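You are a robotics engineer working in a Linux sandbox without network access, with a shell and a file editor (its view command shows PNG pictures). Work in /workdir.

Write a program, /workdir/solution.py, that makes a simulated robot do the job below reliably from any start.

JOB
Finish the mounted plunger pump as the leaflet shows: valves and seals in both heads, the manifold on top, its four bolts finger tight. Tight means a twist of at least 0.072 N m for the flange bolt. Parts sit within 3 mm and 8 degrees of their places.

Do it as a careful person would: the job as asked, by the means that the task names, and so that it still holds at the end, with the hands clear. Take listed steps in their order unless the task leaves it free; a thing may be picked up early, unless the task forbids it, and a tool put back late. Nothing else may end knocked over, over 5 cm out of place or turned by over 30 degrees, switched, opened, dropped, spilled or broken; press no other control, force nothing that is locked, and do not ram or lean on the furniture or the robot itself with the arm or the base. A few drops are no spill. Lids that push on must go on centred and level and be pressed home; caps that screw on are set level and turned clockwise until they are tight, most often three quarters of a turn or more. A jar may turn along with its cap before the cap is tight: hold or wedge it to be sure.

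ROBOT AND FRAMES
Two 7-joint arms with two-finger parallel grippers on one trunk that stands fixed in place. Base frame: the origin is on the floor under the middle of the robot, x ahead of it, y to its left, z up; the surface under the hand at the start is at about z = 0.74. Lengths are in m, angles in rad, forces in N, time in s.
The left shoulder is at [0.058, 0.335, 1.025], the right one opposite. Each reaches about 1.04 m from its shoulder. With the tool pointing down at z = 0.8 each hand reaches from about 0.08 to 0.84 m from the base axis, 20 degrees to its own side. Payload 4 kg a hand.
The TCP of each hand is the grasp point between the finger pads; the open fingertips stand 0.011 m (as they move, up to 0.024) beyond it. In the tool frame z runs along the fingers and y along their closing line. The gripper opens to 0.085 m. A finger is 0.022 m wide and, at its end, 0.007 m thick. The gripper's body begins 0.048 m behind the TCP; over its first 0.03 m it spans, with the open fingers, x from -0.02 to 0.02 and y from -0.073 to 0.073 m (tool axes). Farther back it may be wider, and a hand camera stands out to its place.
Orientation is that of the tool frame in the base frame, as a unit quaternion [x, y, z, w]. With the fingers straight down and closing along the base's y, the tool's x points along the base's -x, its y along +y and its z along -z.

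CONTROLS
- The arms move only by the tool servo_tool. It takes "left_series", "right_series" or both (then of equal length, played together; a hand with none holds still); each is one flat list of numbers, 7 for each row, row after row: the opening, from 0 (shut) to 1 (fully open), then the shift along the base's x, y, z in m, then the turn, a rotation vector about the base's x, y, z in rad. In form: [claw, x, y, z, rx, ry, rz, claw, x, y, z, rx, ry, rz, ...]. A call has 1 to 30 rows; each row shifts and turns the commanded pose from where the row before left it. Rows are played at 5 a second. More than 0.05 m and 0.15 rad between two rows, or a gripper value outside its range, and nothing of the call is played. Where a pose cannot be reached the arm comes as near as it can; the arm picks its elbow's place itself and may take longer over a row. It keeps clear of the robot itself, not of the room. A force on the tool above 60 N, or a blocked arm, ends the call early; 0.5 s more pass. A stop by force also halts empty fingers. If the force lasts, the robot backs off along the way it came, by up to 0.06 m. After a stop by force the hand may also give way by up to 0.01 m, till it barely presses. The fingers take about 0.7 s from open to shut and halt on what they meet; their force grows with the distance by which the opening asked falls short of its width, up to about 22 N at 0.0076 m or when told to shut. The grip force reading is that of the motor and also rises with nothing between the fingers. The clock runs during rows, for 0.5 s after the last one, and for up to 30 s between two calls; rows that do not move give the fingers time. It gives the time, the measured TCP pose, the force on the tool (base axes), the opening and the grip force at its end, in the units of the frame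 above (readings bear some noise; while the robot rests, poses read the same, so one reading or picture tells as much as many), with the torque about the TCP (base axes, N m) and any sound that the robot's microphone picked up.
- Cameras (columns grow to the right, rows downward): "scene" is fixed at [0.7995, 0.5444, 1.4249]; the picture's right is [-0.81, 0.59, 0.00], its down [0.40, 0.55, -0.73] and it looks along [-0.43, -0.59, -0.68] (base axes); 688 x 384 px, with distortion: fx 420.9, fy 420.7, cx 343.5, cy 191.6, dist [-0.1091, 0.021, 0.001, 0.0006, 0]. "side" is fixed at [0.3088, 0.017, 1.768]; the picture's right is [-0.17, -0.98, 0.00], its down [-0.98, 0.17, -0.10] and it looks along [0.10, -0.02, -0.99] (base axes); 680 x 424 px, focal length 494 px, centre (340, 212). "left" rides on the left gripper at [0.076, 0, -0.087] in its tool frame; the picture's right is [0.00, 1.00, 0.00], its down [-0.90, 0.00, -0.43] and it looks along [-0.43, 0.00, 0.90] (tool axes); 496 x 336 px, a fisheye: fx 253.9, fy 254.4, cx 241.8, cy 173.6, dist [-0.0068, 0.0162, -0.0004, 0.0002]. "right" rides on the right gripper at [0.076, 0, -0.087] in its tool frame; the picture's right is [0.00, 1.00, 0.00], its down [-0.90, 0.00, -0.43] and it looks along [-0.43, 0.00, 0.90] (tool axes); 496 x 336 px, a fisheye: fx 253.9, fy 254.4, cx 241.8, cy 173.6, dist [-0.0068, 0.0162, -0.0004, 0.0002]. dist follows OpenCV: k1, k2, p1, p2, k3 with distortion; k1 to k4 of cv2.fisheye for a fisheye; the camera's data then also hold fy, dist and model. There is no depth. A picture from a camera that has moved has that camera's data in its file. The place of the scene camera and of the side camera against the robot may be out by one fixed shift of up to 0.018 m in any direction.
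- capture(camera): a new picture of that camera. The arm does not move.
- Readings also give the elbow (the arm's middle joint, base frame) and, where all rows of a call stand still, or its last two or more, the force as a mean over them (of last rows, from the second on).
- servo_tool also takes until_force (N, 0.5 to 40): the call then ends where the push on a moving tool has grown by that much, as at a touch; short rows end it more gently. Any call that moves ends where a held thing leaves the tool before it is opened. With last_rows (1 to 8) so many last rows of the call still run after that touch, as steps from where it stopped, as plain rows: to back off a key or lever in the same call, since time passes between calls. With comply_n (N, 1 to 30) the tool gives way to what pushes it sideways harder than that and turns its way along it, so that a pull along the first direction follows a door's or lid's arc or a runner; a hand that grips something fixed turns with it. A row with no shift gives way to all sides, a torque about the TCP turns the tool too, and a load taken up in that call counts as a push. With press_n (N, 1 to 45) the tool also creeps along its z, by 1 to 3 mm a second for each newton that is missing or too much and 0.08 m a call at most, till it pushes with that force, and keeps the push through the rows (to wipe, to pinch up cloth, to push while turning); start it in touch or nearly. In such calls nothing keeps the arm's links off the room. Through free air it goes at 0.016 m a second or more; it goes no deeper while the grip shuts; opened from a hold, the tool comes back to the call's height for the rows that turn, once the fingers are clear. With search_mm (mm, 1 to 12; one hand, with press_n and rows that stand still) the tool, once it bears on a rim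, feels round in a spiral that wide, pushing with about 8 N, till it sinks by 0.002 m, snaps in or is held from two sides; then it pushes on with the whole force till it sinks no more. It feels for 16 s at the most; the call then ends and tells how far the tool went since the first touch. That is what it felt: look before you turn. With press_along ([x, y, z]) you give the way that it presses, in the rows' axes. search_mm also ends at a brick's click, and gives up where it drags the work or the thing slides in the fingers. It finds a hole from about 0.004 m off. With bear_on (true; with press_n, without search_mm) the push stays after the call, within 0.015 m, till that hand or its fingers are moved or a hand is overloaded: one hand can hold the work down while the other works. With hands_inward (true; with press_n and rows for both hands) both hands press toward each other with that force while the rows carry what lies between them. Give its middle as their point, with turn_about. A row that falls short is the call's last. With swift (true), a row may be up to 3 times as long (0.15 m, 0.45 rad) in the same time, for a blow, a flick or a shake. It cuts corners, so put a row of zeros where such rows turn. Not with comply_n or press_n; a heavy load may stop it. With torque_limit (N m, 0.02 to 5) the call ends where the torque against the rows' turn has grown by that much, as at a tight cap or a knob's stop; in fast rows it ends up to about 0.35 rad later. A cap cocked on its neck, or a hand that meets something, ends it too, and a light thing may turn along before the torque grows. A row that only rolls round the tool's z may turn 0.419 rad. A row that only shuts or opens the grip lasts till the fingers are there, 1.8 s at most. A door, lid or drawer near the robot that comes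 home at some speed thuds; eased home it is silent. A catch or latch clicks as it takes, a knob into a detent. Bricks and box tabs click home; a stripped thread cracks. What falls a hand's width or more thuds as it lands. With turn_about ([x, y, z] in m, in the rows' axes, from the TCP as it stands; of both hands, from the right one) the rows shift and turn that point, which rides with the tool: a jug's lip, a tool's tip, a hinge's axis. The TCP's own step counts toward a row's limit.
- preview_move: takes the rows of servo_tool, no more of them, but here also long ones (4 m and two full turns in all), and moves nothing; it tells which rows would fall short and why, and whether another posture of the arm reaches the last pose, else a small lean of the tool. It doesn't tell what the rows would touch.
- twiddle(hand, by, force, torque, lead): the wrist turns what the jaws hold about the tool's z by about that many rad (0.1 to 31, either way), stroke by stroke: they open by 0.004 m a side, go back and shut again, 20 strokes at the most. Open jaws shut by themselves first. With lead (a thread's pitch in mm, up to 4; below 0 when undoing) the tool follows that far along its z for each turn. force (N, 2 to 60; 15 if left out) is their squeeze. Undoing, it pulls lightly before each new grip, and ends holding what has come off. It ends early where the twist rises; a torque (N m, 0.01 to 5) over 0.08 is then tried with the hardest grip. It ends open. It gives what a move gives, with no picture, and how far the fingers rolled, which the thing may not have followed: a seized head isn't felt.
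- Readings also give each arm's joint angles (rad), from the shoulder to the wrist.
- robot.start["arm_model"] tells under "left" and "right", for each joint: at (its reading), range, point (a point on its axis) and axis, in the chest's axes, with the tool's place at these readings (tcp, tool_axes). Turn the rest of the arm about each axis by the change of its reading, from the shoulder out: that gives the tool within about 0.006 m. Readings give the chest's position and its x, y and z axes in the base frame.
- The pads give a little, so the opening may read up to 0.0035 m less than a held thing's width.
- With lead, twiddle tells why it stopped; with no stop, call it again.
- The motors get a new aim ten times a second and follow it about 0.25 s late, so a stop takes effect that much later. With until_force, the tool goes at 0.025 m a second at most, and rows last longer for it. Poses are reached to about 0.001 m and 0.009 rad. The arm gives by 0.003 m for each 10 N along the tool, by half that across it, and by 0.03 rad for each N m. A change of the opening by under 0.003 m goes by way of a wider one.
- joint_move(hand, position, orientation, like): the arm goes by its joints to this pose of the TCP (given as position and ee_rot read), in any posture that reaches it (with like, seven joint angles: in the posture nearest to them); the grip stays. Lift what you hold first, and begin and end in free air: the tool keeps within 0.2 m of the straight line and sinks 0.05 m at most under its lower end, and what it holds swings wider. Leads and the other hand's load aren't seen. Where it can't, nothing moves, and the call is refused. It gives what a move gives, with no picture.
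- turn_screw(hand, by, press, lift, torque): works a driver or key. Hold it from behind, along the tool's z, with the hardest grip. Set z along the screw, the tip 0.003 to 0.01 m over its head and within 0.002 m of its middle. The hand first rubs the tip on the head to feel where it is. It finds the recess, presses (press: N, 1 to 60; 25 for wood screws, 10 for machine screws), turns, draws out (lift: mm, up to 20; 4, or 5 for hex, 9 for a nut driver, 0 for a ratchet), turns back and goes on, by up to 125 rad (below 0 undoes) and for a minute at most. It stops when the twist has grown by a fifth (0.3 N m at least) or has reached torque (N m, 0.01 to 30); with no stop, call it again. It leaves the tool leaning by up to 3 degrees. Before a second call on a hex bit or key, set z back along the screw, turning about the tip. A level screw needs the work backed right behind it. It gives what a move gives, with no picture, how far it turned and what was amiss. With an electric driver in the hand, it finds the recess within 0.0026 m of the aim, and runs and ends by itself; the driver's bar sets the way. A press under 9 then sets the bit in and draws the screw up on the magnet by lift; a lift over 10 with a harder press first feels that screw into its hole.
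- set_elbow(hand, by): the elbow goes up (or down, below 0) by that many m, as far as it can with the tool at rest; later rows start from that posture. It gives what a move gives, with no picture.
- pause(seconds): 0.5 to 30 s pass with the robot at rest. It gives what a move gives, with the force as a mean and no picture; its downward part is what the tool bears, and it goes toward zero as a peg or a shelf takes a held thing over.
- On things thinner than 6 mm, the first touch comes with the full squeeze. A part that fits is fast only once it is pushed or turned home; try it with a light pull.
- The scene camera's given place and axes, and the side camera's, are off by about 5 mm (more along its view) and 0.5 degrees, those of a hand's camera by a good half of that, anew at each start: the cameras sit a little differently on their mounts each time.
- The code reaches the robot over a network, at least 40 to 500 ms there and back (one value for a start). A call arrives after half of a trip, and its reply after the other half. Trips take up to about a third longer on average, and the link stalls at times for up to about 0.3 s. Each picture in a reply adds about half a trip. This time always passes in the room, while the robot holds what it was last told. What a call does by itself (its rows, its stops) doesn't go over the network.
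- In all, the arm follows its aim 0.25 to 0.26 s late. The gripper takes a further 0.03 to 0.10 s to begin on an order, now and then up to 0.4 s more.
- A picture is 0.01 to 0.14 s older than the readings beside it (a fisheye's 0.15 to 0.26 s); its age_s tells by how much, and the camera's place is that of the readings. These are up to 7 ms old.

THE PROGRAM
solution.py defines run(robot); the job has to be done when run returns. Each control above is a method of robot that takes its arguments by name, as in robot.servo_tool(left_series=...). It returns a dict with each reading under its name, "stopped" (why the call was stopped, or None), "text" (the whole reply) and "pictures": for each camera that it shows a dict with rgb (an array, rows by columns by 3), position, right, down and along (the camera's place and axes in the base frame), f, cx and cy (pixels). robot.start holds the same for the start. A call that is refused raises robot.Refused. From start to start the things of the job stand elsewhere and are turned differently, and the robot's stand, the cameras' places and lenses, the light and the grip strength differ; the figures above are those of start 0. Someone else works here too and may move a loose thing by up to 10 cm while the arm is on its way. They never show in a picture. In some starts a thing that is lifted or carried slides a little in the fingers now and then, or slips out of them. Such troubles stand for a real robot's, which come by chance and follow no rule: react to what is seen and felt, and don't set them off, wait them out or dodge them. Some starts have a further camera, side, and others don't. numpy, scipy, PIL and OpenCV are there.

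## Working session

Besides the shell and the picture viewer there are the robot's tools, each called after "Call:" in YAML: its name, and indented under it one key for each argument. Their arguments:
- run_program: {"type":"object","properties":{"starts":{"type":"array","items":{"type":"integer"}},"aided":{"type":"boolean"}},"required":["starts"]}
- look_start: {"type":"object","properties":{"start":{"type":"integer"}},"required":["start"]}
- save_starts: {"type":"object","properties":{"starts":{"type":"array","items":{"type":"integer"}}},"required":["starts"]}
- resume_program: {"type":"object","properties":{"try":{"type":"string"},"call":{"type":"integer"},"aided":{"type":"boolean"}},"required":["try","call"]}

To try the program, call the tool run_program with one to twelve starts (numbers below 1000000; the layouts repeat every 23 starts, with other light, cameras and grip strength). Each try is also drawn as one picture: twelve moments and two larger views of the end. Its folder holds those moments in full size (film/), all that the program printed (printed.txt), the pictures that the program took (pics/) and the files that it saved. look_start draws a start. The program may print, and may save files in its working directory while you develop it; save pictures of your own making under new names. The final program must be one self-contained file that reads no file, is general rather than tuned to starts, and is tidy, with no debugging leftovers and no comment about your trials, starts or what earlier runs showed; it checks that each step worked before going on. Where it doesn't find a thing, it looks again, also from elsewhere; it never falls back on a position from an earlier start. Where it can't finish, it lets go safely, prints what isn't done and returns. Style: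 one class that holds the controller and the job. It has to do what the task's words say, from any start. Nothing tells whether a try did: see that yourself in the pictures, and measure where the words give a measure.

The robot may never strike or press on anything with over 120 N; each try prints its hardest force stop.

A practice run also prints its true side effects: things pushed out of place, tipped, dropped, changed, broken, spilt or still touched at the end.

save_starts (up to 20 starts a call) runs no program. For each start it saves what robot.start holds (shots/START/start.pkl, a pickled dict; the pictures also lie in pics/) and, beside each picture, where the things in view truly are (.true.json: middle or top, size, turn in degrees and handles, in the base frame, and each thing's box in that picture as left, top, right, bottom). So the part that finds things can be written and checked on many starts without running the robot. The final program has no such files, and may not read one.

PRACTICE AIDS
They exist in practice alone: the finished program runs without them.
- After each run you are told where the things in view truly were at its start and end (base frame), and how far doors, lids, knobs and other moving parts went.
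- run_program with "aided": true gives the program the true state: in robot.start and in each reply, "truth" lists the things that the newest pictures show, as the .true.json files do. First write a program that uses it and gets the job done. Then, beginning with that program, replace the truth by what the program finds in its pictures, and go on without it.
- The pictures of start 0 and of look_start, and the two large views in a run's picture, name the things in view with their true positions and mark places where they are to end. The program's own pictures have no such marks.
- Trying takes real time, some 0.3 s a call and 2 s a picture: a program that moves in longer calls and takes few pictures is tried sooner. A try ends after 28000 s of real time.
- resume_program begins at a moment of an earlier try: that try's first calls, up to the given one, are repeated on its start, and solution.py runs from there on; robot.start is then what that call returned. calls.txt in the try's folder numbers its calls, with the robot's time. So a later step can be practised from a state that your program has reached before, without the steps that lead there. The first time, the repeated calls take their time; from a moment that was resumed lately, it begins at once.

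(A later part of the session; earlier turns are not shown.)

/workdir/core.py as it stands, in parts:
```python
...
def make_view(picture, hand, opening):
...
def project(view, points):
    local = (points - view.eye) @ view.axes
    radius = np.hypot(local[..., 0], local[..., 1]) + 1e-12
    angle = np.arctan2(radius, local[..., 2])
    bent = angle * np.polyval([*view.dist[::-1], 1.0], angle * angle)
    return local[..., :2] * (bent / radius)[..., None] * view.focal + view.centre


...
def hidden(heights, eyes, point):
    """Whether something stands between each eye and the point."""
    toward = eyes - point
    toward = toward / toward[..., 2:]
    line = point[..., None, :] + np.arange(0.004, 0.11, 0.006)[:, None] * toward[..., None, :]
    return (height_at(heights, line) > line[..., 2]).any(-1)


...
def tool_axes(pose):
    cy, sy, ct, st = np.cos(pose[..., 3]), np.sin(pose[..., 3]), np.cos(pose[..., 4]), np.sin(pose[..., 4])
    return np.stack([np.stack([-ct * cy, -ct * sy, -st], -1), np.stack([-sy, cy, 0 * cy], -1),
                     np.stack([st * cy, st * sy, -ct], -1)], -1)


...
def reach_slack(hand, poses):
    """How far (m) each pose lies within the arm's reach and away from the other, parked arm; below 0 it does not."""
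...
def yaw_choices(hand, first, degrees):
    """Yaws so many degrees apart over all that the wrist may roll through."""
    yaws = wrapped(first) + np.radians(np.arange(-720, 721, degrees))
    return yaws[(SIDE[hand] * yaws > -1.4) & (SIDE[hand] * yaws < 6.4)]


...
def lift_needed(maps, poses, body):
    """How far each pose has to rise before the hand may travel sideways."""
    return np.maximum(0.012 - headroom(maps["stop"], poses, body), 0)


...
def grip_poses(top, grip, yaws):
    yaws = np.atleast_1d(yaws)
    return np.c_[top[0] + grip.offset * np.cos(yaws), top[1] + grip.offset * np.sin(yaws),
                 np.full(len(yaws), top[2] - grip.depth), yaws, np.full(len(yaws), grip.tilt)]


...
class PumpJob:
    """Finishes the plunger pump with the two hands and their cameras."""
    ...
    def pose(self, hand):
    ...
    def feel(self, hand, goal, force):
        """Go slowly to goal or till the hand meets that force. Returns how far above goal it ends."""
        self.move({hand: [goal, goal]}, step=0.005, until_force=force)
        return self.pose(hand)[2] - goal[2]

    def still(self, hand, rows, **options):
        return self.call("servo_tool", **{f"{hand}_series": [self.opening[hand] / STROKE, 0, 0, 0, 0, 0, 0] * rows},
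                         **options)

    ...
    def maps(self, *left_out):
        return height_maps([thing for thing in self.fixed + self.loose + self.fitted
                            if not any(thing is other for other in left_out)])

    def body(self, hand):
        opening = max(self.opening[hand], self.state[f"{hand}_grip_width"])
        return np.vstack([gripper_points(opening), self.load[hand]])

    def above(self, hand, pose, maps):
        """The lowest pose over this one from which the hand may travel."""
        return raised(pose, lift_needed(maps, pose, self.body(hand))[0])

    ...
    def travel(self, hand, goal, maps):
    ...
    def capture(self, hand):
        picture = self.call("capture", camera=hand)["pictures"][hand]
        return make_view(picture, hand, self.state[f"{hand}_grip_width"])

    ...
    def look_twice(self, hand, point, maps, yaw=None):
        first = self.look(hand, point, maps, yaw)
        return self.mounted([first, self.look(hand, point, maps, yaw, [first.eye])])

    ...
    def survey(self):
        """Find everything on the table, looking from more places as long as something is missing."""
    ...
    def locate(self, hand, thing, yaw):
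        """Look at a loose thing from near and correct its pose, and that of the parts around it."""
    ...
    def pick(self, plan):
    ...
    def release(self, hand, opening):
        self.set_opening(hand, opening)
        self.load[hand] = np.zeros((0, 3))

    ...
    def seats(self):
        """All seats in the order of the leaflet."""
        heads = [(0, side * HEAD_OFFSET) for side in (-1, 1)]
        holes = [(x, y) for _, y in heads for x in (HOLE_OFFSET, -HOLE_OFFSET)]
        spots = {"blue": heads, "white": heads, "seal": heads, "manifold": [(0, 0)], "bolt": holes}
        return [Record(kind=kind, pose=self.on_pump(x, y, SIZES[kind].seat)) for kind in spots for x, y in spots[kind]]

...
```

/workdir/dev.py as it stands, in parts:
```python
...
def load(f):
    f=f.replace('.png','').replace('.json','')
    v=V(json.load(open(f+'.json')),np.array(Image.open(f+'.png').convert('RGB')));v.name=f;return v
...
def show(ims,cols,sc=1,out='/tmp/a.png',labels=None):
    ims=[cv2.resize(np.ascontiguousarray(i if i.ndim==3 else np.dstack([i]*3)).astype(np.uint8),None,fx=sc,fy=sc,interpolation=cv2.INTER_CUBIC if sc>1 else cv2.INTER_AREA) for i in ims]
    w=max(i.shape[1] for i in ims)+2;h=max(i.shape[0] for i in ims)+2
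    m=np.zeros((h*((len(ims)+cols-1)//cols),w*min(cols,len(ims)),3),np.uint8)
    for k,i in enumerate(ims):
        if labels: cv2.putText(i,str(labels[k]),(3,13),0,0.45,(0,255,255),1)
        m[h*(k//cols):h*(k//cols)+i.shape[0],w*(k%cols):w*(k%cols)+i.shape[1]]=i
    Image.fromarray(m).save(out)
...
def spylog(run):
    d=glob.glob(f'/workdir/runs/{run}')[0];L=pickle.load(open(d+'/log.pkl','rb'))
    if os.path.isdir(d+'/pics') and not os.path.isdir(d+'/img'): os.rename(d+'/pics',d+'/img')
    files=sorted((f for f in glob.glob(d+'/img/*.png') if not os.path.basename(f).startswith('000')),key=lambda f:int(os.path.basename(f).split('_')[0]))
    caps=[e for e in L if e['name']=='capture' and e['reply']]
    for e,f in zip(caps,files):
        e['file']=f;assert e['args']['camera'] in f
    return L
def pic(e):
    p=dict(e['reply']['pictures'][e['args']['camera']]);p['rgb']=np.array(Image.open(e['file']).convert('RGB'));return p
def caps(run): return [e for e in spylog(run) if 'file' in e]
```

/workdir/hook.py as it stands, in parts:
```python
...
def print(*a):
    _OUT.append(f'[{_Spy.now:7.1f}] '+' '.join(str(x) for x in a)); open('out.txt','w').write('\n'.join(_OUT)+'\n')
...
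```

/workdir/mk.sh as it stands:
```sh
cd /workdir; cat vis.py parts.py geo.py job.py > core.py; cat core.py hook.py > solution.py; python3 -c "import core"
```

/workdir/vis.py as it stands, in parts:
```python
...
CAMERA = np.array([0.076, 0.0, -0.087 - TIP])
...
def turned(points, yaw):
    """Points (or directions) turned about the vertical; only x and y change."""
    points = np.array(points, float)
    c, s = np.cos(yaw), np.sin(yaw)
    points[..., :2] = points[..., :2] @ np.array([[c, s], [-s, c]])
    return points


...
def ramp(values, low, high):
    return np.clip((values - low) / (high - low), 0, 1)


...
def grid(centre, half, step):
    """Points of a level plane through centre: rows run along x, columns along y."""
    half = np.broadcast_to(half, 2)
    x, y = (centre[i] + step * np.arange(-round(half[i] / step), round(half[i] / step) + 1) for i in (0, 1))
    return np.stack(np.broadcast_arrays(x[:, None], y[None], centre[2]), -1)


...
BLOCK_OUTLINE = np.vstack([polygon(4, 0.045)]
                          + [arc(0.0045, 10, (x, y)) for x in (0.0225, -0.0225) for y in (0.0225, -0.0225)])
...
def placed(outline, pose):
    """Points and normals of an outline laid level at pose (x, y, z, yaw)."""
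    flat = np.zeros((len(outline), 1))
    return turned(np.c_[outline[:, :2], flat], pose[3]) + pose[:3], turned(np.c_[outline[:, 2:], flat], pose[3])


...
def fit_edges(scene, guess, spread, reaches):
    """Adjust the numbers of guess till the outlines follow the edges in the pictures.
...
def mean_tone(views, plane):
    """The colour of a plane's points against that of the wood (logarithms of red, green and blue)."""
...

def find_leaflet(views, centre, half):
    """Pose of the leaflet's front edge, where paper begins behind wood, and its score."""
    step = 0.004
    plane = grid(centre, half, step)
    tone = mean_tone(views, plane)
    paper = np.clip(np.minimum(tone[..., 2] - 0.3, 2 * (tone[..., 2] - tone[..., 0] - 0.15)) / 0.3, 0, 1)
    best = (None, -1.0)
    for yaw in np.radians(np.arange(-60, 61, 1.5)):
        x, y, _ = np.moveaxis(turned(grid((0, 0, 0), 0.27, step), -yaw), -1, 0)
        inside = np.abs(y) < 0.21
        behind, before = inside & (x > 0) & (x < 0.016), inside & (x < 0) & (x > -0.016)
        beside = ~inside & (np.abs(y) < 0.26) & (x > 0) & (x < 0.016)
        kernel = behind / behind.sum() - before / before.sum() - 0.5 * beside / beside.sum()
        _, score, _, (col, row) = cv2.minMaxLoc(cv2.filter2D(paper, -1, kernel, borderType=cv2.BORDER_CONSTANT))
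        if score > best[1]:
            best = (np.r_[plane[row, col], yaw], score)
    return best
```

```bash
cd /workdir; python3 - <<'EOF'
s=open('vis.py').read()
a=s.index('def find_leaflet')
s=s[:a]+'''def find_leaflet(views, centre, half):
    """Pose of the leaflet's front edge, where paper begins behind wood, and its score."""
    step = 0.004
    plane = grid(centre, half, step)
    tone = mean_tone(views, plane)
    paper = np.minimum(ramp(tone[..., 2], 0.3, 0.6), ramp(tone[..., 2] - tone[..., 0], 0.15, 0.3))
    best = (None, -1.0)
    for yaw in np.radians(np.arange(-60, 61, 1.5)):
        x, y, _ = np.moveaxis(turned(grid((0, 0, 0), 0.27, step), -yaw), -1, 0)
        inside = np.abs(y) < 0.21
        behind, before = inside & (x > 0) & (x < 0.016), inside & (x < 0) & (x > -0.016)
        beside = ~inside & (np.abs(y) < 0.26) & (x > 0) & (x < 0.016)
        kernel = behind / behind.sum() - before / before.sum() - 0.5 * beside / beside.sum()
        scores = cv2.filter2D(paper, -1, kernel, borderType=cv2.BORDER_CONSTANT) * (plane[..., 0] > centre[0])
        _, score, _, (col, row) = cv2.minMaxLoc(scores)
        if score > best[1]:
            best = (np.r_[plane[row, col], yaw], score)
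    return best
'''
open('vis.py','w').write(s)
EOF
sh mk.sh; cat > ex3.py <<'EOF'
def near(robot,name,p):
    return min([t for t in robot.truth if name in t['name']],key=lambda t:np.linalg.norm(np.array(t['centre'][:2])-p[:2]))
def run(robot):
    J=PumpJob(robot);J.survey();px=J.pump.pose
    if px[0]>.66 or px[1]>.07:
        c=px[:3]+([-.112,-.063,-.06] if px[0]>.66 else [.054,-.087,-.04]);maps=J.maps();h='right';J.opening[h]=.034;J.travel(h,np.array([.45,-.2,.95,-1,0]),maps);n=0
        for az in range(0,360,30):
          for el in(20,50):
            a=np.radians(az);ray=-np.array([np.sin(np.radians(el))*np.cos(a),np.sin(np.radians(el))*np.sin(a),np.cos(np.radians(el))]);best=None
            if hidden(maps[0],c-ray*.2,c+[0,0,.012]): continue
            for d in(.17,.2,.24):
                y,t=[v.ravel() for v in np.meshgrid(yaw_choices(h,0,15),(-.5,-.25,0,.25,.5))];P=np.c_[np.zeros((len(y),3)),y,t];A=tool_axes(P);P[:,:3]=c-d*ray-A@CAMERA
                loc=np.einsum('nij,i->nj',A,ray);ok=(loc@[-.43,0,.9]>.75)&(loc@[-.9,0,-.43]<0)&(reach_slack(h,P)>.005);P=P[ok]
                if len(P): P=P[lift_needed(maps,P,J.body(h))==0]
                if len(P): best=P[np.abs(P[:,3:]-J.pose(h)[3:]).sum(1).argmin()];break
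            if best is not None:
                try: J.travel(h,best,maps);J.capture(h);print('shot',az,el)
                except RuntimeError as e: print(e)
        return
    blk=[t for t in J.loose if t.kind=='block'][0]
    vs=J.look_twice('right',blk.pose,J.maps())
    blk.pose,f=fit_edges(lambda p:[(v,*placed(BLOCK_OUTLINE,p)) for v in vs],blk.pose,[.004,.004,.001,.05],(5,3,2,1.5));print('block',blk.pose,[x.mean() for x in f])
    for x,y in((1,1),(-1,-1),(1,-1)):
        seat=Record(kind='bolt',pose=blk.pose+np.r_[turned([x*.0225,y*.0225,.012],blk.pose[3]),0])
        plan=J.plan([t for t in J.loose if t.kind=='bolt'],J.seats()[-4]);J.locate(plan.grip.hand,plan.thing,plan.pose[3]);plan=J.plan([plan.thing],J.seats()[-4]);J.pick(plan);h=plan.grip.hand
        g=grip_poses(seat.pose,plan.grip,plan.pose[3])[0];J.travel(h,J.above(h,g,J.maps()),J.maps());J.capture(h)
        print('short',J.feel(h,g,4),near(robot,'bolt',g));r=J.still(h,3,press_n=4,search_mm=3);print(J.pose(h),r['stopped'],near(robot,'bolt',g),near(robot,'block',g))
        J.release(h,.02);J.still(h,3);print(near(robot,'bolt',g));seat.pose[2]=near(robot,'bolt',g)['foot_top_z'][1];J.fitted.append(seat);J.look_twice(h,seat.pose,J.maps())
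EOF
cat core.py ex3.py hook.py > solution.py
```

```text
(no output)
```

Call:
run_program:
  starts: [116,132,133]
  aided: true

```text
start 116: the program ran to its end; ended at 138 s after 74 calls; force stops 0; side effects: none; picture: runs/013_start116/film.png
truly, at the start (base frame, m): blue suction valve middle [0.772, 0.237, 0.75], turned -48.0 degrees; white delivery valve middle [0.787, 0.336, 0.75], turned 95.0 degrees; black port seal middle [0.592, 0.308, 0.753], turned -75.0 degrees; blue suction valve middle [0.409, 0.047, 0.75], turned -2.0 degrees; white delivery valve middle [0.563, -0.063, 0.75], turned -93.0 degrees; black port seal middle [0.58, 0.353, 0.753], turned -75.0 degrees; delivery manifold middle [0.488, -0.001, 0.764], turned -91.0 degrees; flange bolt middle [0.555, -0.187, 0.761], turned 48.0 degrees; flange bolt middle [0.417, -0.058, 0.761], turned -97.0 degrees; flange bolt middle [0.612, -0.181, 0.761], turned -111.0 degrees; flange bolt middle [0.571, -0.101, 0.761], turned -90.0 degrees; red valve dish middle [0.548, 0.32, 0.746], turned -75.0 degrees; drilled bolt block middle [0.605, -0.3, 0.754], turned -90.0 degrees
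truly, at the end (base frame, m): blue suction valve middle [0.772, 0.237, 0.75], turned -48.0 degrees; white delivery valve middle [0.787, 0.336, 0.75], turned 95.0 degrees; black port seal middle [0.592, 0.308, 0.753], turned -75.0 degrees; blue suction valve middle [0.409, 0.047, 0.75], turned -2.0 degrees; white delivery valve middle [0.563, -0.063, 0.75], turned -93.0 degrees; black port seal middle [0.58, 0.353, 0.753], turned -75.0 degrees; delivery manifold middle [0.488, -0.001, 0.764], turned -91.0 degrees; flange bolt middle [0.555, -0.187, 0.761], turned 48.0 degrees; flange bolt middle [0.417, -0.058, 0.761], turned -97.0 degrees; flange bolt middle [0.612, -0.181, 0.761], turned -111.0 degrees; flange bolt middle [0.571, -0.101, 0.761], turned -90.0 degrees; drilled bolt block middle [0.605, -0.3, 0.754], turned -90.0 degrees; red valve dish middle [0.548, 0.32, 0.746], turned -75.0 degrees; pump leaflet middle [0.913, 0.07, 0.873], turned -91.0 degrees
[  137.8] shot 330 20

start 132: the program ran to its end; ended at 12 s after 13 calls; force stops 0; side effects: none; picture: runs/013_start132/film.png
truly, at the start (base frame, m): blue suction valve middle [0.686, 0.252, 0.75], turned -103.0 degrees; white delivery valve middle [0.385, 0.399, 0.75], turned -83.0 degrees; black port seal middle [0.602, 0.364, 0.753], turned -81.0 degrees; blue suction valve middle [0.472, 0.503, 0.75], turned 1.0 degrees; white delivery valve middle [0.523, 0.438, 0.753], turned -123.0 degrees; black port seal middle [0.595, 0.41, 0.753], turned -81.0 degrees; delivery manifold middle [0.468, 0.095, 0.764], turned 119.0 degrees; flange bolt middle [0.463, -0.105, 0.761], turned 84.0 degrees; flange bolt middle [0.571, -0.115, 0.761], turned -95.0 degrees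; flange bolt middle [0.679, 0.013, 0.761], turned -156.0 degrees; flange bolt middle [0.578, -0.318, 0.761], turned 60.0 degrees; drilled bolt block middle [0.555, -0.2, 0.754], turned -90.0 degrees; red valve dish middle [0.559, 0.381, 0.746], turned -81.0 degrees
truly, at the end (base frame, m): blue suction valve middle [0.686, 0.252, 0.75], turned -103.0 degrees; white delivery valve middle [0.385, 0.399, 0.75], turned -83.0 degrees; black port seal middle [0.602, 0.364, 0.753], turned -81.0 degrees; blue suction valve middle [0.472, 0.503, 0.75], turned 1.0 degrees; white delivery valve middle [0.523, 0.438, 0.753], turned -123.0 degrees; black port seal middle [0.595, 0.41, 0.753], turned -81.0 degrees; delivery manifold middle [0.468, 0.095, 0.764], turned 119.0 degrees; flange bolt middle [0.463, -0.105, 0.761], turned 84.0 degrees; flange bolt middle [0.571, -0.115, 0.761], turned -95.0 degrees; flange bolt middle [0.679, 0.013, 0.761], turned -156.0 degrees; flange bolt middle [0.578, -0.318, 0.761], turned 60.0 degrees; drilled bolt block middle [0.555, -0.2, 0.754], turned -90.0 degrees; pump leaflet middle [0.836, 0.105, 0.873], turned -82.0 degrees; red valve dish middle [0.559, 0.381, 0.746], turned -81.0 degrees
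), (0.64, 0.33, -0.11)])
  File "solution.py", line 895, in overview
    self.glide(goals)
    ~~~~~~~~~~^^^^^^^
  File "solution.py", line 805, in glide
    raise RuntimeError(f"the {hand} hand did not arrive ({stopped or 'out of reach'})")
RuntimeError: the left hand did not arrive (out of reach)

start 133: the program ran to its end; ended at 217 s after 101 calls; force stops 0; side effects: none; picture: runs/013_start133/film.png
truly, at the start (base frame, m): blue suction valve middle [0.366, 0.229, 0.75], turned -160.0 degrees; white delivery valve middle [0.494, 0.116, 0.75], turned -32.0 degrees; black port seal middle [0.517, 0.222, 0.753], turned -110.0 degrees; blue suction valve middle [0.626, 0.191, 0.75], turned -71.0 degrees; white delivery valve middle [0.758, 0.299, 0.75], turned 157.0 degrees; black port seal middle [0.533, 0.265, 0.753], turned -110.0 degrees; delivery manifold middle [0.408, -0.117, 0.764], turned -87.0 degrees; flange bolt middle [0.656, -0.25, 0.761], turned 31.0 degrees; flange bolt middle [0.529, -0.175, 0.761], turned 77.0 degrees; flange bolt middle [0.488, -0.477, 0.761], turned -123.0 degrees; flange bolt middle [0.619, -0.225, 0.761], turned 151.0 degrees; red valve dish middle [0.488, 0.257, 0.746], turned -110.0 degrees; drilled bolt block middle [0.555, -0.35, 0.754], turned -90.0 degrees
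truly, at the end (base frame, m): blue suction valve middle [0.366, 0.229, 0.75], turned -160.0 degrees; white delivery valve middle [0.494, 0.116, 0.75], turned -32.0 degrees; black port seal middle [0.517, 0.222, 0.753], turned -110.0 degrees; blue suction valve middle [0.626, 0.191, 0.75], turned -71.0 degrees; white delivery valve middle [0.758, 0.299, 0.75], turned 157.0 degrees; black port seal middle [0.533, 0.265, 0.753], turned -110.0 degrees; delivery manifold middle [0.408, -0.117, 0.764], turned -87.0 degrees; flange bolt middle [0.531, -0.373, 0.767], turned 29.0 degrees; flange bolt middle [0.529, -0.175, 0.761], turned 77.0 degrees; flange bolt middle [0.581, -0.328, 0.767], turned -125.0 degrees; flange bolt middle [0.579, -0.375, 0.767], turned 145.0 degrees; drilled bolt block middle [0.555, -0.351, 0.754], turned -92.0 degrees; red valve dish middle [0.488, 0.257, 0.746], turned -110.0 degrees; pump leaflet middle [0.857, -0.021, 0.873], turned -78.0 degrees
[  211.8] {'name': 'flange bolt', 'centre': [0.579, -0.375, 0.767], 'size': [0.015, 0.013, 0.042], 'yaw': 145.0, 'tilt': 0, 'foot_top_z': [0.746, 0.788]}
```

```bash
cd /workdir; python3 lv.py 013_start132 0 20 | cut -c1-150 | grep -v capture; grep -v "plan \|width\|at pick" runs/013_start133/out.txt | cut -c1-330 | tail -17; python3 - <<'EOF'
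import dev,core,numpy as np,cv2
from core import *
C=dev.caps('013_start116');n=sum('shot' in l for l in open('runs/013_start116/out.txt'));lab=[l.split('shot')[1].strip() for l in open('runs/013_start116/out.txt') if 'shot' in l];ims=[]
for e in C[-n:]:
    p=dev.pic(e);v=make_view(p,'right',.03);c=project(v,np.array([.563,-.063,.765]));ims.append(cv2.warpAffine(p['rgb'],np.array([[2,0,190-2*c[0]],[0,2,170-2*c[1]]]),(380,340),flags=cv2.INTER_CUBIC))
dev.show(ims[:12],4,1,labels=lab)
EOF
cat runs/013_start116/out.txt | cut -c1-400 | head -14
```

```text
0 0.0  r n0 [ 373.3  -47.  1024.6] [-0. -0.] w85.1 g0 F[-0.7  0.3 -0.3] T[ 0. -1. -1.]  || flang [ 463 -105  761] y84 t0
1 1.9 move<glide<overview<survey l n6 [ 499.5  329.2 1026.8] [ 8.6 -0.1] w34.5 g0 F[ 0.1  0.7 -0.1] T[ 1.  0. -1.]  || black [602 364 753] y-81 t0
4 4.2 move<glide<overview<survey l n6 [ 362.8  332.6 1025.3] [ 8.6 -0.1] w34.5 g0 F[-0.3  0.7 -0.5] T[-2. -3.  0.]  || white [385 399 750] y-83 t0
7 7.0 move<glide<overview<survey l n8 [ 359.3  107.4 1026.4] [-0.   0.3] w34.5 g0 F[-1.6  0.   0.5] T[0. 1. 0.]  || flang [ 463 -105  761] y84 t0
10 9.4 move<glide<overview<survey l n6 [ 497.9  111.1 1023.7] [-0.1 -0. ] w34.5 g0 F[ 1.   0.9 -0.8] T[ 0.  1. -1.]  || flang [679  13 761] y-156 t0
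13 11.5 move<glide<overview<survey l n6 [ 590.5  109.9 1026.3] [-0.1 -0.2] w34.5 g0 F[-0.1  0.6 -0.4] T[-1.  2. -5.]  || flang [679  13 761] y-156 t0
[  113.1] hover [  0.8  -0.6  -0.  -22.3]
[  124.7] short 0.007105489537277188 {'name': 'flange bolt', 'centre': [0.58, -0.328, 0.767], 'size': [0.015, 0.013, 0.042], 'yaw': -123.0, 'tilt': 0, 'foot_top_z': [0.746, 0.789]}
[  142.1] [ 5.82525525e-01 -3.26159362e-01  7.75300048e-01 -1.12165056e+00
 -1.06354015e-03] None {'name': 'flange bolt', 'centre': [0.583, -0.327, 0.767], 'size': [0.015, 0.013, 0.042], 'yaw': -124.0, 'tilt': 0, 'foot_top_z': [0.746, 0.788]} {'name': 'drilled bolt block', 'centre': [0.558, -0.35, 0.754], 'size': [0.09, 0.09, 0.028], 'yaw': -90.0, 'tilt': 0, 'foot_top_z': [0.74, 0.768]}
[  144.7] {'name': 'flange bolt', 'centre': [0.583, -0.327, 0.767], 'size': [0.015, 0.013, 0.042], 'yaw': -124.0, 'tilt': 0, 'foot_top_z': [0.746, 0.788]}
[  155.6] located bolt [ 0.655  -0.2509  0.7806 -0.0181]
[  158.1] hover [ 0.6 -0.1 -0.  81.4]
[  168.9] short 0.028305585559170177 {'name': 'flange bolt', 'centre': [0.533, -0.372, 0.789], 'size': [0.015, 0.013, 0.042], 'yaw': 30.0, 'tilt': 0, 'foot_top_z': [0.768, 0.811]}
[  175.6] [ 5.32467887e-01 -3.74400576e-01  7.75100096e-01 -1.58776908e+00
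 -2.40055693e-05] stopped in row 3 (right hand): it sank and bears again, or is held from two sides; the commanded pose is now the measured one {'name': 'flange bolt', 'centre': [0.533, -0.374, 0.767], 'size': [0.015, 0.013, 0.042], 'yaw': 30.0, 'tilt': 0, 'foot_top_z': [0.746, 0.789]} {'name': 'drilled bolt block', 'centre': [0
[  178.2] {'name': 'flange bolt', 'centre': [0.533, -0.373, 0.767], 'size': [0.015, 0.013, 0.042], 'yaw': 30.0, 'tilt': 0, 'foot_top_z': [0.746, 0.788]}
[  188.4] located bolt [ 0.6173 -0.225   0.7833  0.9774]
[  190.9] hover [ 0.000e+00  5.000e-01 -0.000e+00 -9.786e+02]
[  201.2] short 0.031505489537277165 {'name': 'flange bolt', 'centre': [0.576, -0.373, 0.789], 'size': [0.015, 0.013, 0.042], 'yaw': 145.0, 'tilt': 1, 'foot_top_z': [0.768, 0.811]}
[  209.2] [ 5.78867244e-01 -3.73664942e-01  7.78100048e-01 -1.63866177e+00
 -1.36484040e-03] stopped in row 3 (right hand): it sank and bears again, or is held from two sides; the commanded pose is now the measured one {'name': 'flange bolt', 'centre': [0.579, -0.375, 0.767], 'size': [0.015, 0.013, 0.042], 'yaw': 145.0, 'tilt': 1, 'foot_top_z': [0.746, 0.789]} {'name': 'drilled bolt block', 'centre': [
[  211.8] {'name': 'flange bolt', 'centre': [0.579, -0.375, 0.767], 'size': [0.015, 0.013, 0.042], 'yaw': 145.0, 'tilt': 0, 'foot_top_z': [0.746, 0.788]}
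[   15.8] pump [ 0.6745 -0.0045  0.821  -0.0175] 0.5
[   15.8] leaflet [0.822 0.072 0.74  0.   ] 0.86
[   64.0] pump [ 6.754e-01 -7.000e-04  8.210e-01  1.100e-03] [array([-0.6,  0.2,  3.7,  1. ,  3.6, -0.8]), array([-2.1, -2.1,  6.2, -1.6, -3.6,  0.5])] [72, 36, 46, 0, 0, 46, 45, 76, 92, 82, 47, 89, 44, 48, 21, 12, 48, 9, 44, 48, 28, 45]
[   64.0] block [ 0.6055 -0.3015  0.768   0.    ] 0.73
[   64.0] dish [0.55  0.318 0.753 0.   ] 0.73
[   64.0] manifold [ 0.487   0.0135  0.764  -0.0175] 0.59
[   64.0] parts white [ 0.563 -0.064] 0.88 blue [0.408 0.046] 0.81 bolt [ 0.612 -0.181] 0.78 white [0.785 0.334] 0.77 blue [0.772 0.236] 0.75 bolt [ 0.57  -0.102] 0.73 seal [0.592 0.307] 0.72 bolt [ 0.555 -0.188] 0.71 bolt [ 0.417 -0.06 ] 0.70 seal [0.58  0.352] 0.68 bolt [0.776 0.305] 0.39 white [ 0.814 -0.13 ] 0.36 bolt [ 0.645 -0.056] 0.33 bolt [0.644 0.047] 0.32
[   99.6] shot 0 20
[  101.3] shot 30 20
[  103.0] shot 60 20
[  104.7] shot 90 20
[  106.6] shot 150 20
[  109.0] shot 150 50
[  110.9] shot 180 20
```

View /tmp/a.png

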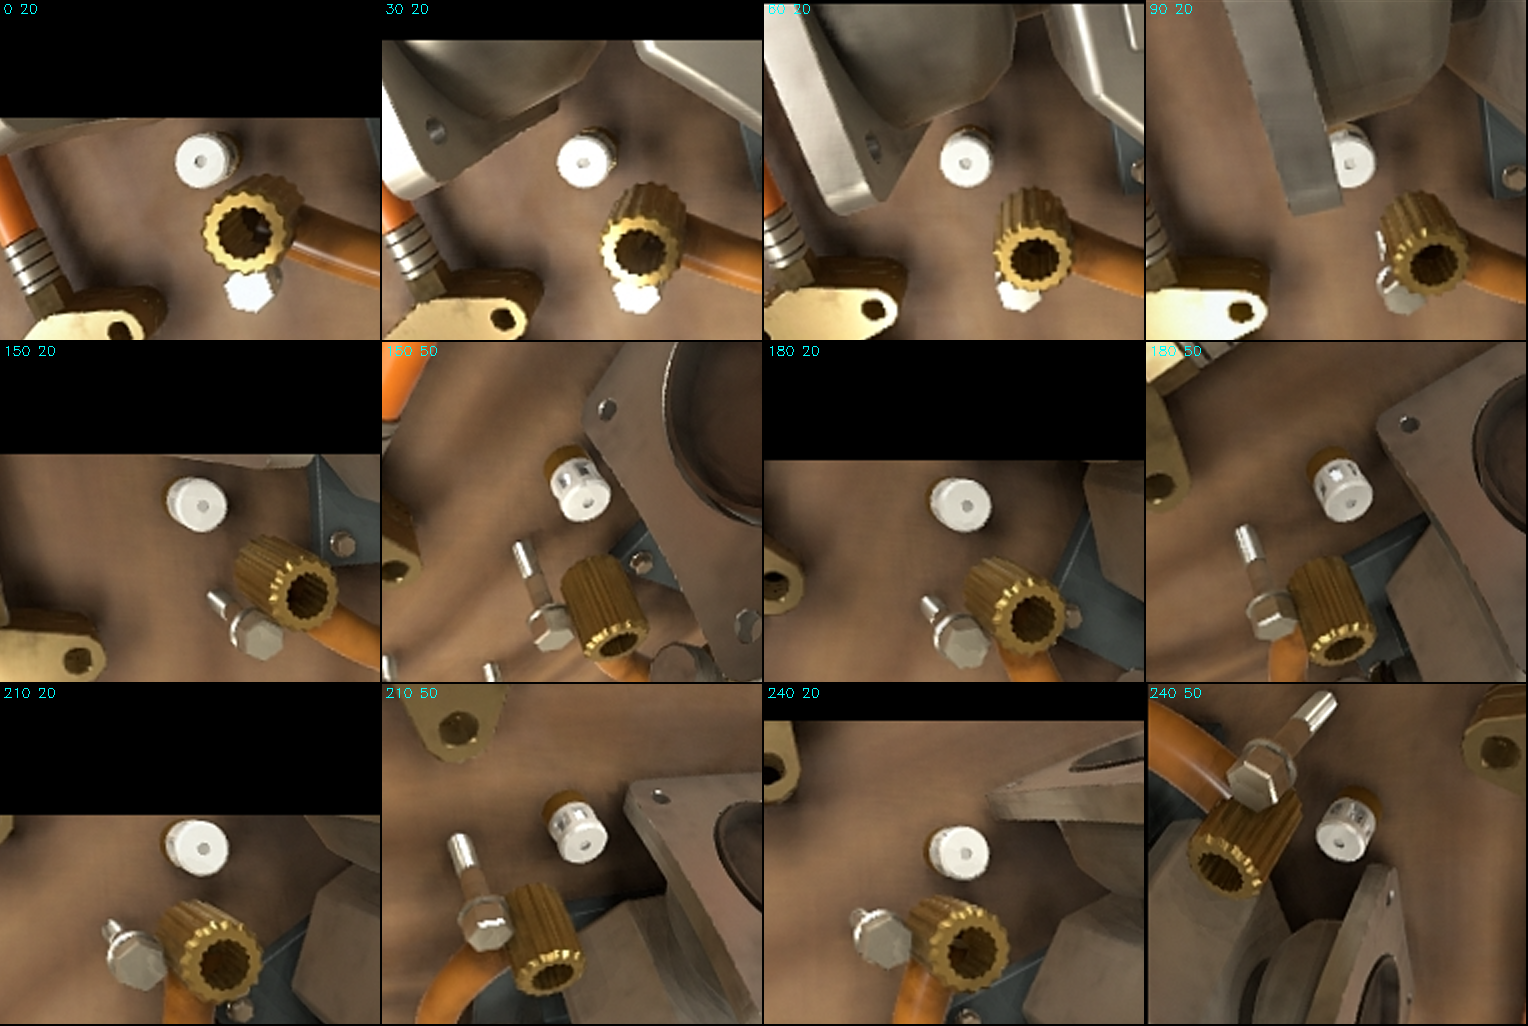

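```bash
cd /workdir; python3 - <<'EOF'
import dev,core,numpy as np,glob,pickle
from core import *
np.set_printoptions(precision=4,suppress=True,linewidth=200)
L=dev.spylog('013_start132')
for n in(0,10,13):
    r=L[n]['reply'];print({k:r[k] for k in r if k.startswith('chest') or k in('left_joint angles','left_elbow','left_position','right_position','right_elbow')},r['text'][-300:])
print([j['range'] for j in L[0]['reply']['arm_model']['left']['joints']] if 'joints' in L[0]['reply']['arm_model']['left'] else L[0]['reply']['arm_model']['left'].keys())
for d in sorted(glob.glob('runs/01[0-3]*')):
    L=pickle.load(open(d+'/log.pkl','rb'));r=L[0]['reply'];x=[e for e in L if e['n']==13][0]['reply'] if d[5:8] in('010','013') else r;print(d[5:],r['chest position'],r['left_joint angles'],x['left_joint angles'],x['left_position'])
EOF
grep -E "pump|block" runs/013_start133/out.txt | cut -c1-200
```

```text
{'left_position': [0.4162, 0.3494, 1.0976], 'left_joint angles': [2.129, -0.829, 1.14, 1.606, 0.773, 1.859, 2.255], 'left_elbow': [0.2304, 0.5858, 1.3101], 'right_position': [0.3733, -0.047, 1.0486], 'right_elbow': [0.1629, -0.2655, 1.4268], 'chest position': [-0.0, -0.0, 1.025], 'chest axes': [[1.0, 0.0, 0.0], [0.0, 1.0, 0.0], [0.0, 0.0, 1.0]]} 
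{'left_position': [0.4979, 0.111, 1.0477], 'left_joint angles': [2.909, -0.796, 1.698, 1.312, 0.792, 1.665, 2.077], 'left_elbow': [0.3525, 0.3872, 1.3249], 'right_position': [0.499, -0.3301, 1.0482], 'right_elbow': [0.193, -0.3238, 1.4231], 'chest position': [-0.0, -0.0, 1.025], 'chest axes': [[1.0, 0.0, 0.0], [0.0, 1.0, 0.0], [0.0, 0.0, 1.0]]} left joints allow a turn about the tool's z of: [1.222, -5.411]
right joints allow a turn about the tool's z of: [6.283, 0.0]
{'left_position': [0.5906, 0.11, 1.0503], 'left_joint angles': [3.061, -0.997, 1.609, 0.916, 1.073, 1.881, 2.241], 'left_elbow': [0.4128, 0.3451, 1.2604], 'right_position': [0.6048, -0.3306, 1.0504], 'right_elbow': [0.2919, -0.3217, 1.3762], 'chest position': [-0.0, -0.0, 1.025], 'chest axes': [[1.0, 0.0, 0.0], [0.0, 1.0, 0.0], [0.0, 0.0, 1.0]]} left hand out of reach, approached as far as the arm can: row 3 (row 3: joint 1 at its end (1 is at the shoulder); short by 0.016 m and 0.0 rad)
left joints allow a turn about the tool's z of: [0.873, -5.236]
right joints allow a turn about the tool's z of: [6.283, 0.0]
dict_keys(['at', 'range', 'point', 'axis', 'slides', 'tcp', 'tool_axes'])
010_start115 [0.0001, -0.0001, 1.0247] [-0.698, 0.457, -1.265, 1.412, 0.435, 1.583, 2.611] [0.154, 0.932, -0.906, 0.565, 0.707, 1.813, 2.539] [0.6394, 0.11, 1.0495]
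010_start120 [0.0, -0.0001, 1.0249] [0.03, 0.206, -0.429, 1.524, 0.086, 1.431, 2.679] [0.232, 0.855, -0.471, 0.583, 0.356, 1.749, 2.649] [0.6382, 0.1122, 1.0511]
010_start122 [0.0, -0.0002, 1.0247] [0.026, 0.271, -0.51, 1.548, 0.134, 1.358, 2.592] [0.234, 0.878, -0.522, 0.559, 0.405, 1.765, 2.634] [0.6405, 0.109, 1.0482]
010_start126 [-0.0001, 0.0002, 1.0248] [-0.319, 0.499, -0.937, 1.381, 0.398, 1.457, 2.538] [0.159, 0.911, -0.829, 0.572, 0.639, 1.798, 2.56] [0.6387, 0.1121, 1.0512]
011_start115 [0.0001, -0.0001, 1.0247] [-0.698, 0.457, -1.265, 1.412, 0.435, 1.583, 2.611] [-0.698, 0.457, -1.265, 1.412, 0.435, 1.583, 2.611] [0.4597, 0.2897, 1.1018]
011_start120 [0.0, -0.0001, 1.0249] [0.03, 0.206, -0.429, 1.524, 0.086, 1.431, 2.679] [0.03, 0.206, -0.429, 1.524, 0.086, 1.431, 2.679] [0.4195, 0.1884, 1.0842]
011_start138 [-0.0001, -0.0, 1.0247] [2.419, -0.665, 1.616, 1.534, 0.665, 1.571, 2.349] [2.419, -0.665, 1.616, 1.534, 0.665, 1.571, 2.349] [0.4762, 0.2619, 1.0547]
011_start161 [0.0002, 0.0001, 1.0247] [2.327, -0.709, 1.389, 1.452, 0.714, 1.777, 2.325] [2.327, -0.709, 1.389, 1.452, 0.714, 1.777, 2.325] [0.4592, 0.2915, 1.1078]
012_start115 [0.0001, -0.0001, 1.0247] [-0.698, 0.457, -1.265, 1.412, 0.435, 1.583, 2.611] [-0.698, 0.457, -1.265, 1.412, 0.435, 1.583, 2.611] [0.4597, 0.2897, 1.1018]
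012_start161 [0.0002, 0.0001, 1.0247] [2.327, -0.709, 1.389, 1.452, 0.714, 1.777, 2.325] [2.327, -0.709, 1.389, 1.452, 0.714, 1.777, 2.325] [0.4592, 0.2915, 1.1078]
012_start184 [0.0, 0.0001, 1.0248] [-0.443, 0.344, -1.131, 1.499, 0.312, 1.494, 2.452] [-0.443, 0.344, -1.131, 1.499, 0.312, 1.494, 2.452] [0.4175, 0.1927, 1.0913]
012_start207 [-0.0001, -0.0001, 1.0248] [-0.499, 0.456, -0.911, 1.389, 0.356, 1.468, 2.745] [-0.499, 0.456, -0.911, 1.389, 0.356, 1.468, 2.745] [0.5009, 0.2965, 1.0654]
013_start116 [0.0, -0.0, 1.0249] [-0.187, 0.433, -0.665, 1.442, 0.269, 1.358, 2.653] [0.195, 0.894, -0.668, 0.555, 0.518, 1.785, 2.601] [0.6409, 0.1128, 1.0511]
013_start132 [-0.0, -0.0, 1.025] [2.129, -0.829, 1.14, 1.606, 0.773, 1.859, 2.255] [3.061, -0.997, 1.609, 0.916, 1.073, 1.881, 2.241] [0.5906, 0.11, 1.0503]
013_start133 [-0.0001, -0.0001, 1.0247] [-0.326, 0.461, -0.855, 1.459, 0.349, 1.379, 2.597] [0.178, 0.915, -0.784, 0.564, 0.613, 1.792, 2.573] [0.6401, 0.1089, 1.0474]
[   17.6] pump [ 0.6235 -0.0495  0.821  -0.0175] 0.57
[   68.0] pump [ 6.247e-01 -4.940e-02  8.210e-01  2.000e-04] [array([-0.4, -2.3, -4.4, -3.2, -0.5,  0.3]), array([-1.8,  0.1, -2.6, -3.3,  1.5,  2. ])] [48, 20, 42, 3, 25, 44, 74, 76, 94, 97, 48, 90, 
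[   68.0] block [ 0.5545 -0.3495  0.768   0.    ] 0.74
[  103.3] block [ 5.54918299e-01 -3.49494815e-01  7.67794510e-01 -6.76398820e-05] [np.float64(0.42045454545454547), np.float64(0.5227272727272727)]
 -1.06354015e-03] None {'name': 'flange bolt', 'centre': [0.583, -0.327, 0.767], 'size': [0.015, 0.013, 0.042], 'yaw': -124.0, 'tilt': 0, 'foot_top_z': [0.746, 0.788]} {'name': 'drilled bolt block', '
 -2.40055693e-05] stopped in row 3 (right hand): it sank and bears again, or is held from two sides; the commanded pose is now the measured one {'name': 'flange bolt', 'centre': [0.533, -0.374, 0.767]
 -1.36484040e-03] stopped in row 3 (right hand): it sank and bears again, or is held from two sides; the commanded pose is now the measured one {'name': 'flange bolt', 'centre': [0.579, -0.375, 0.767]
```

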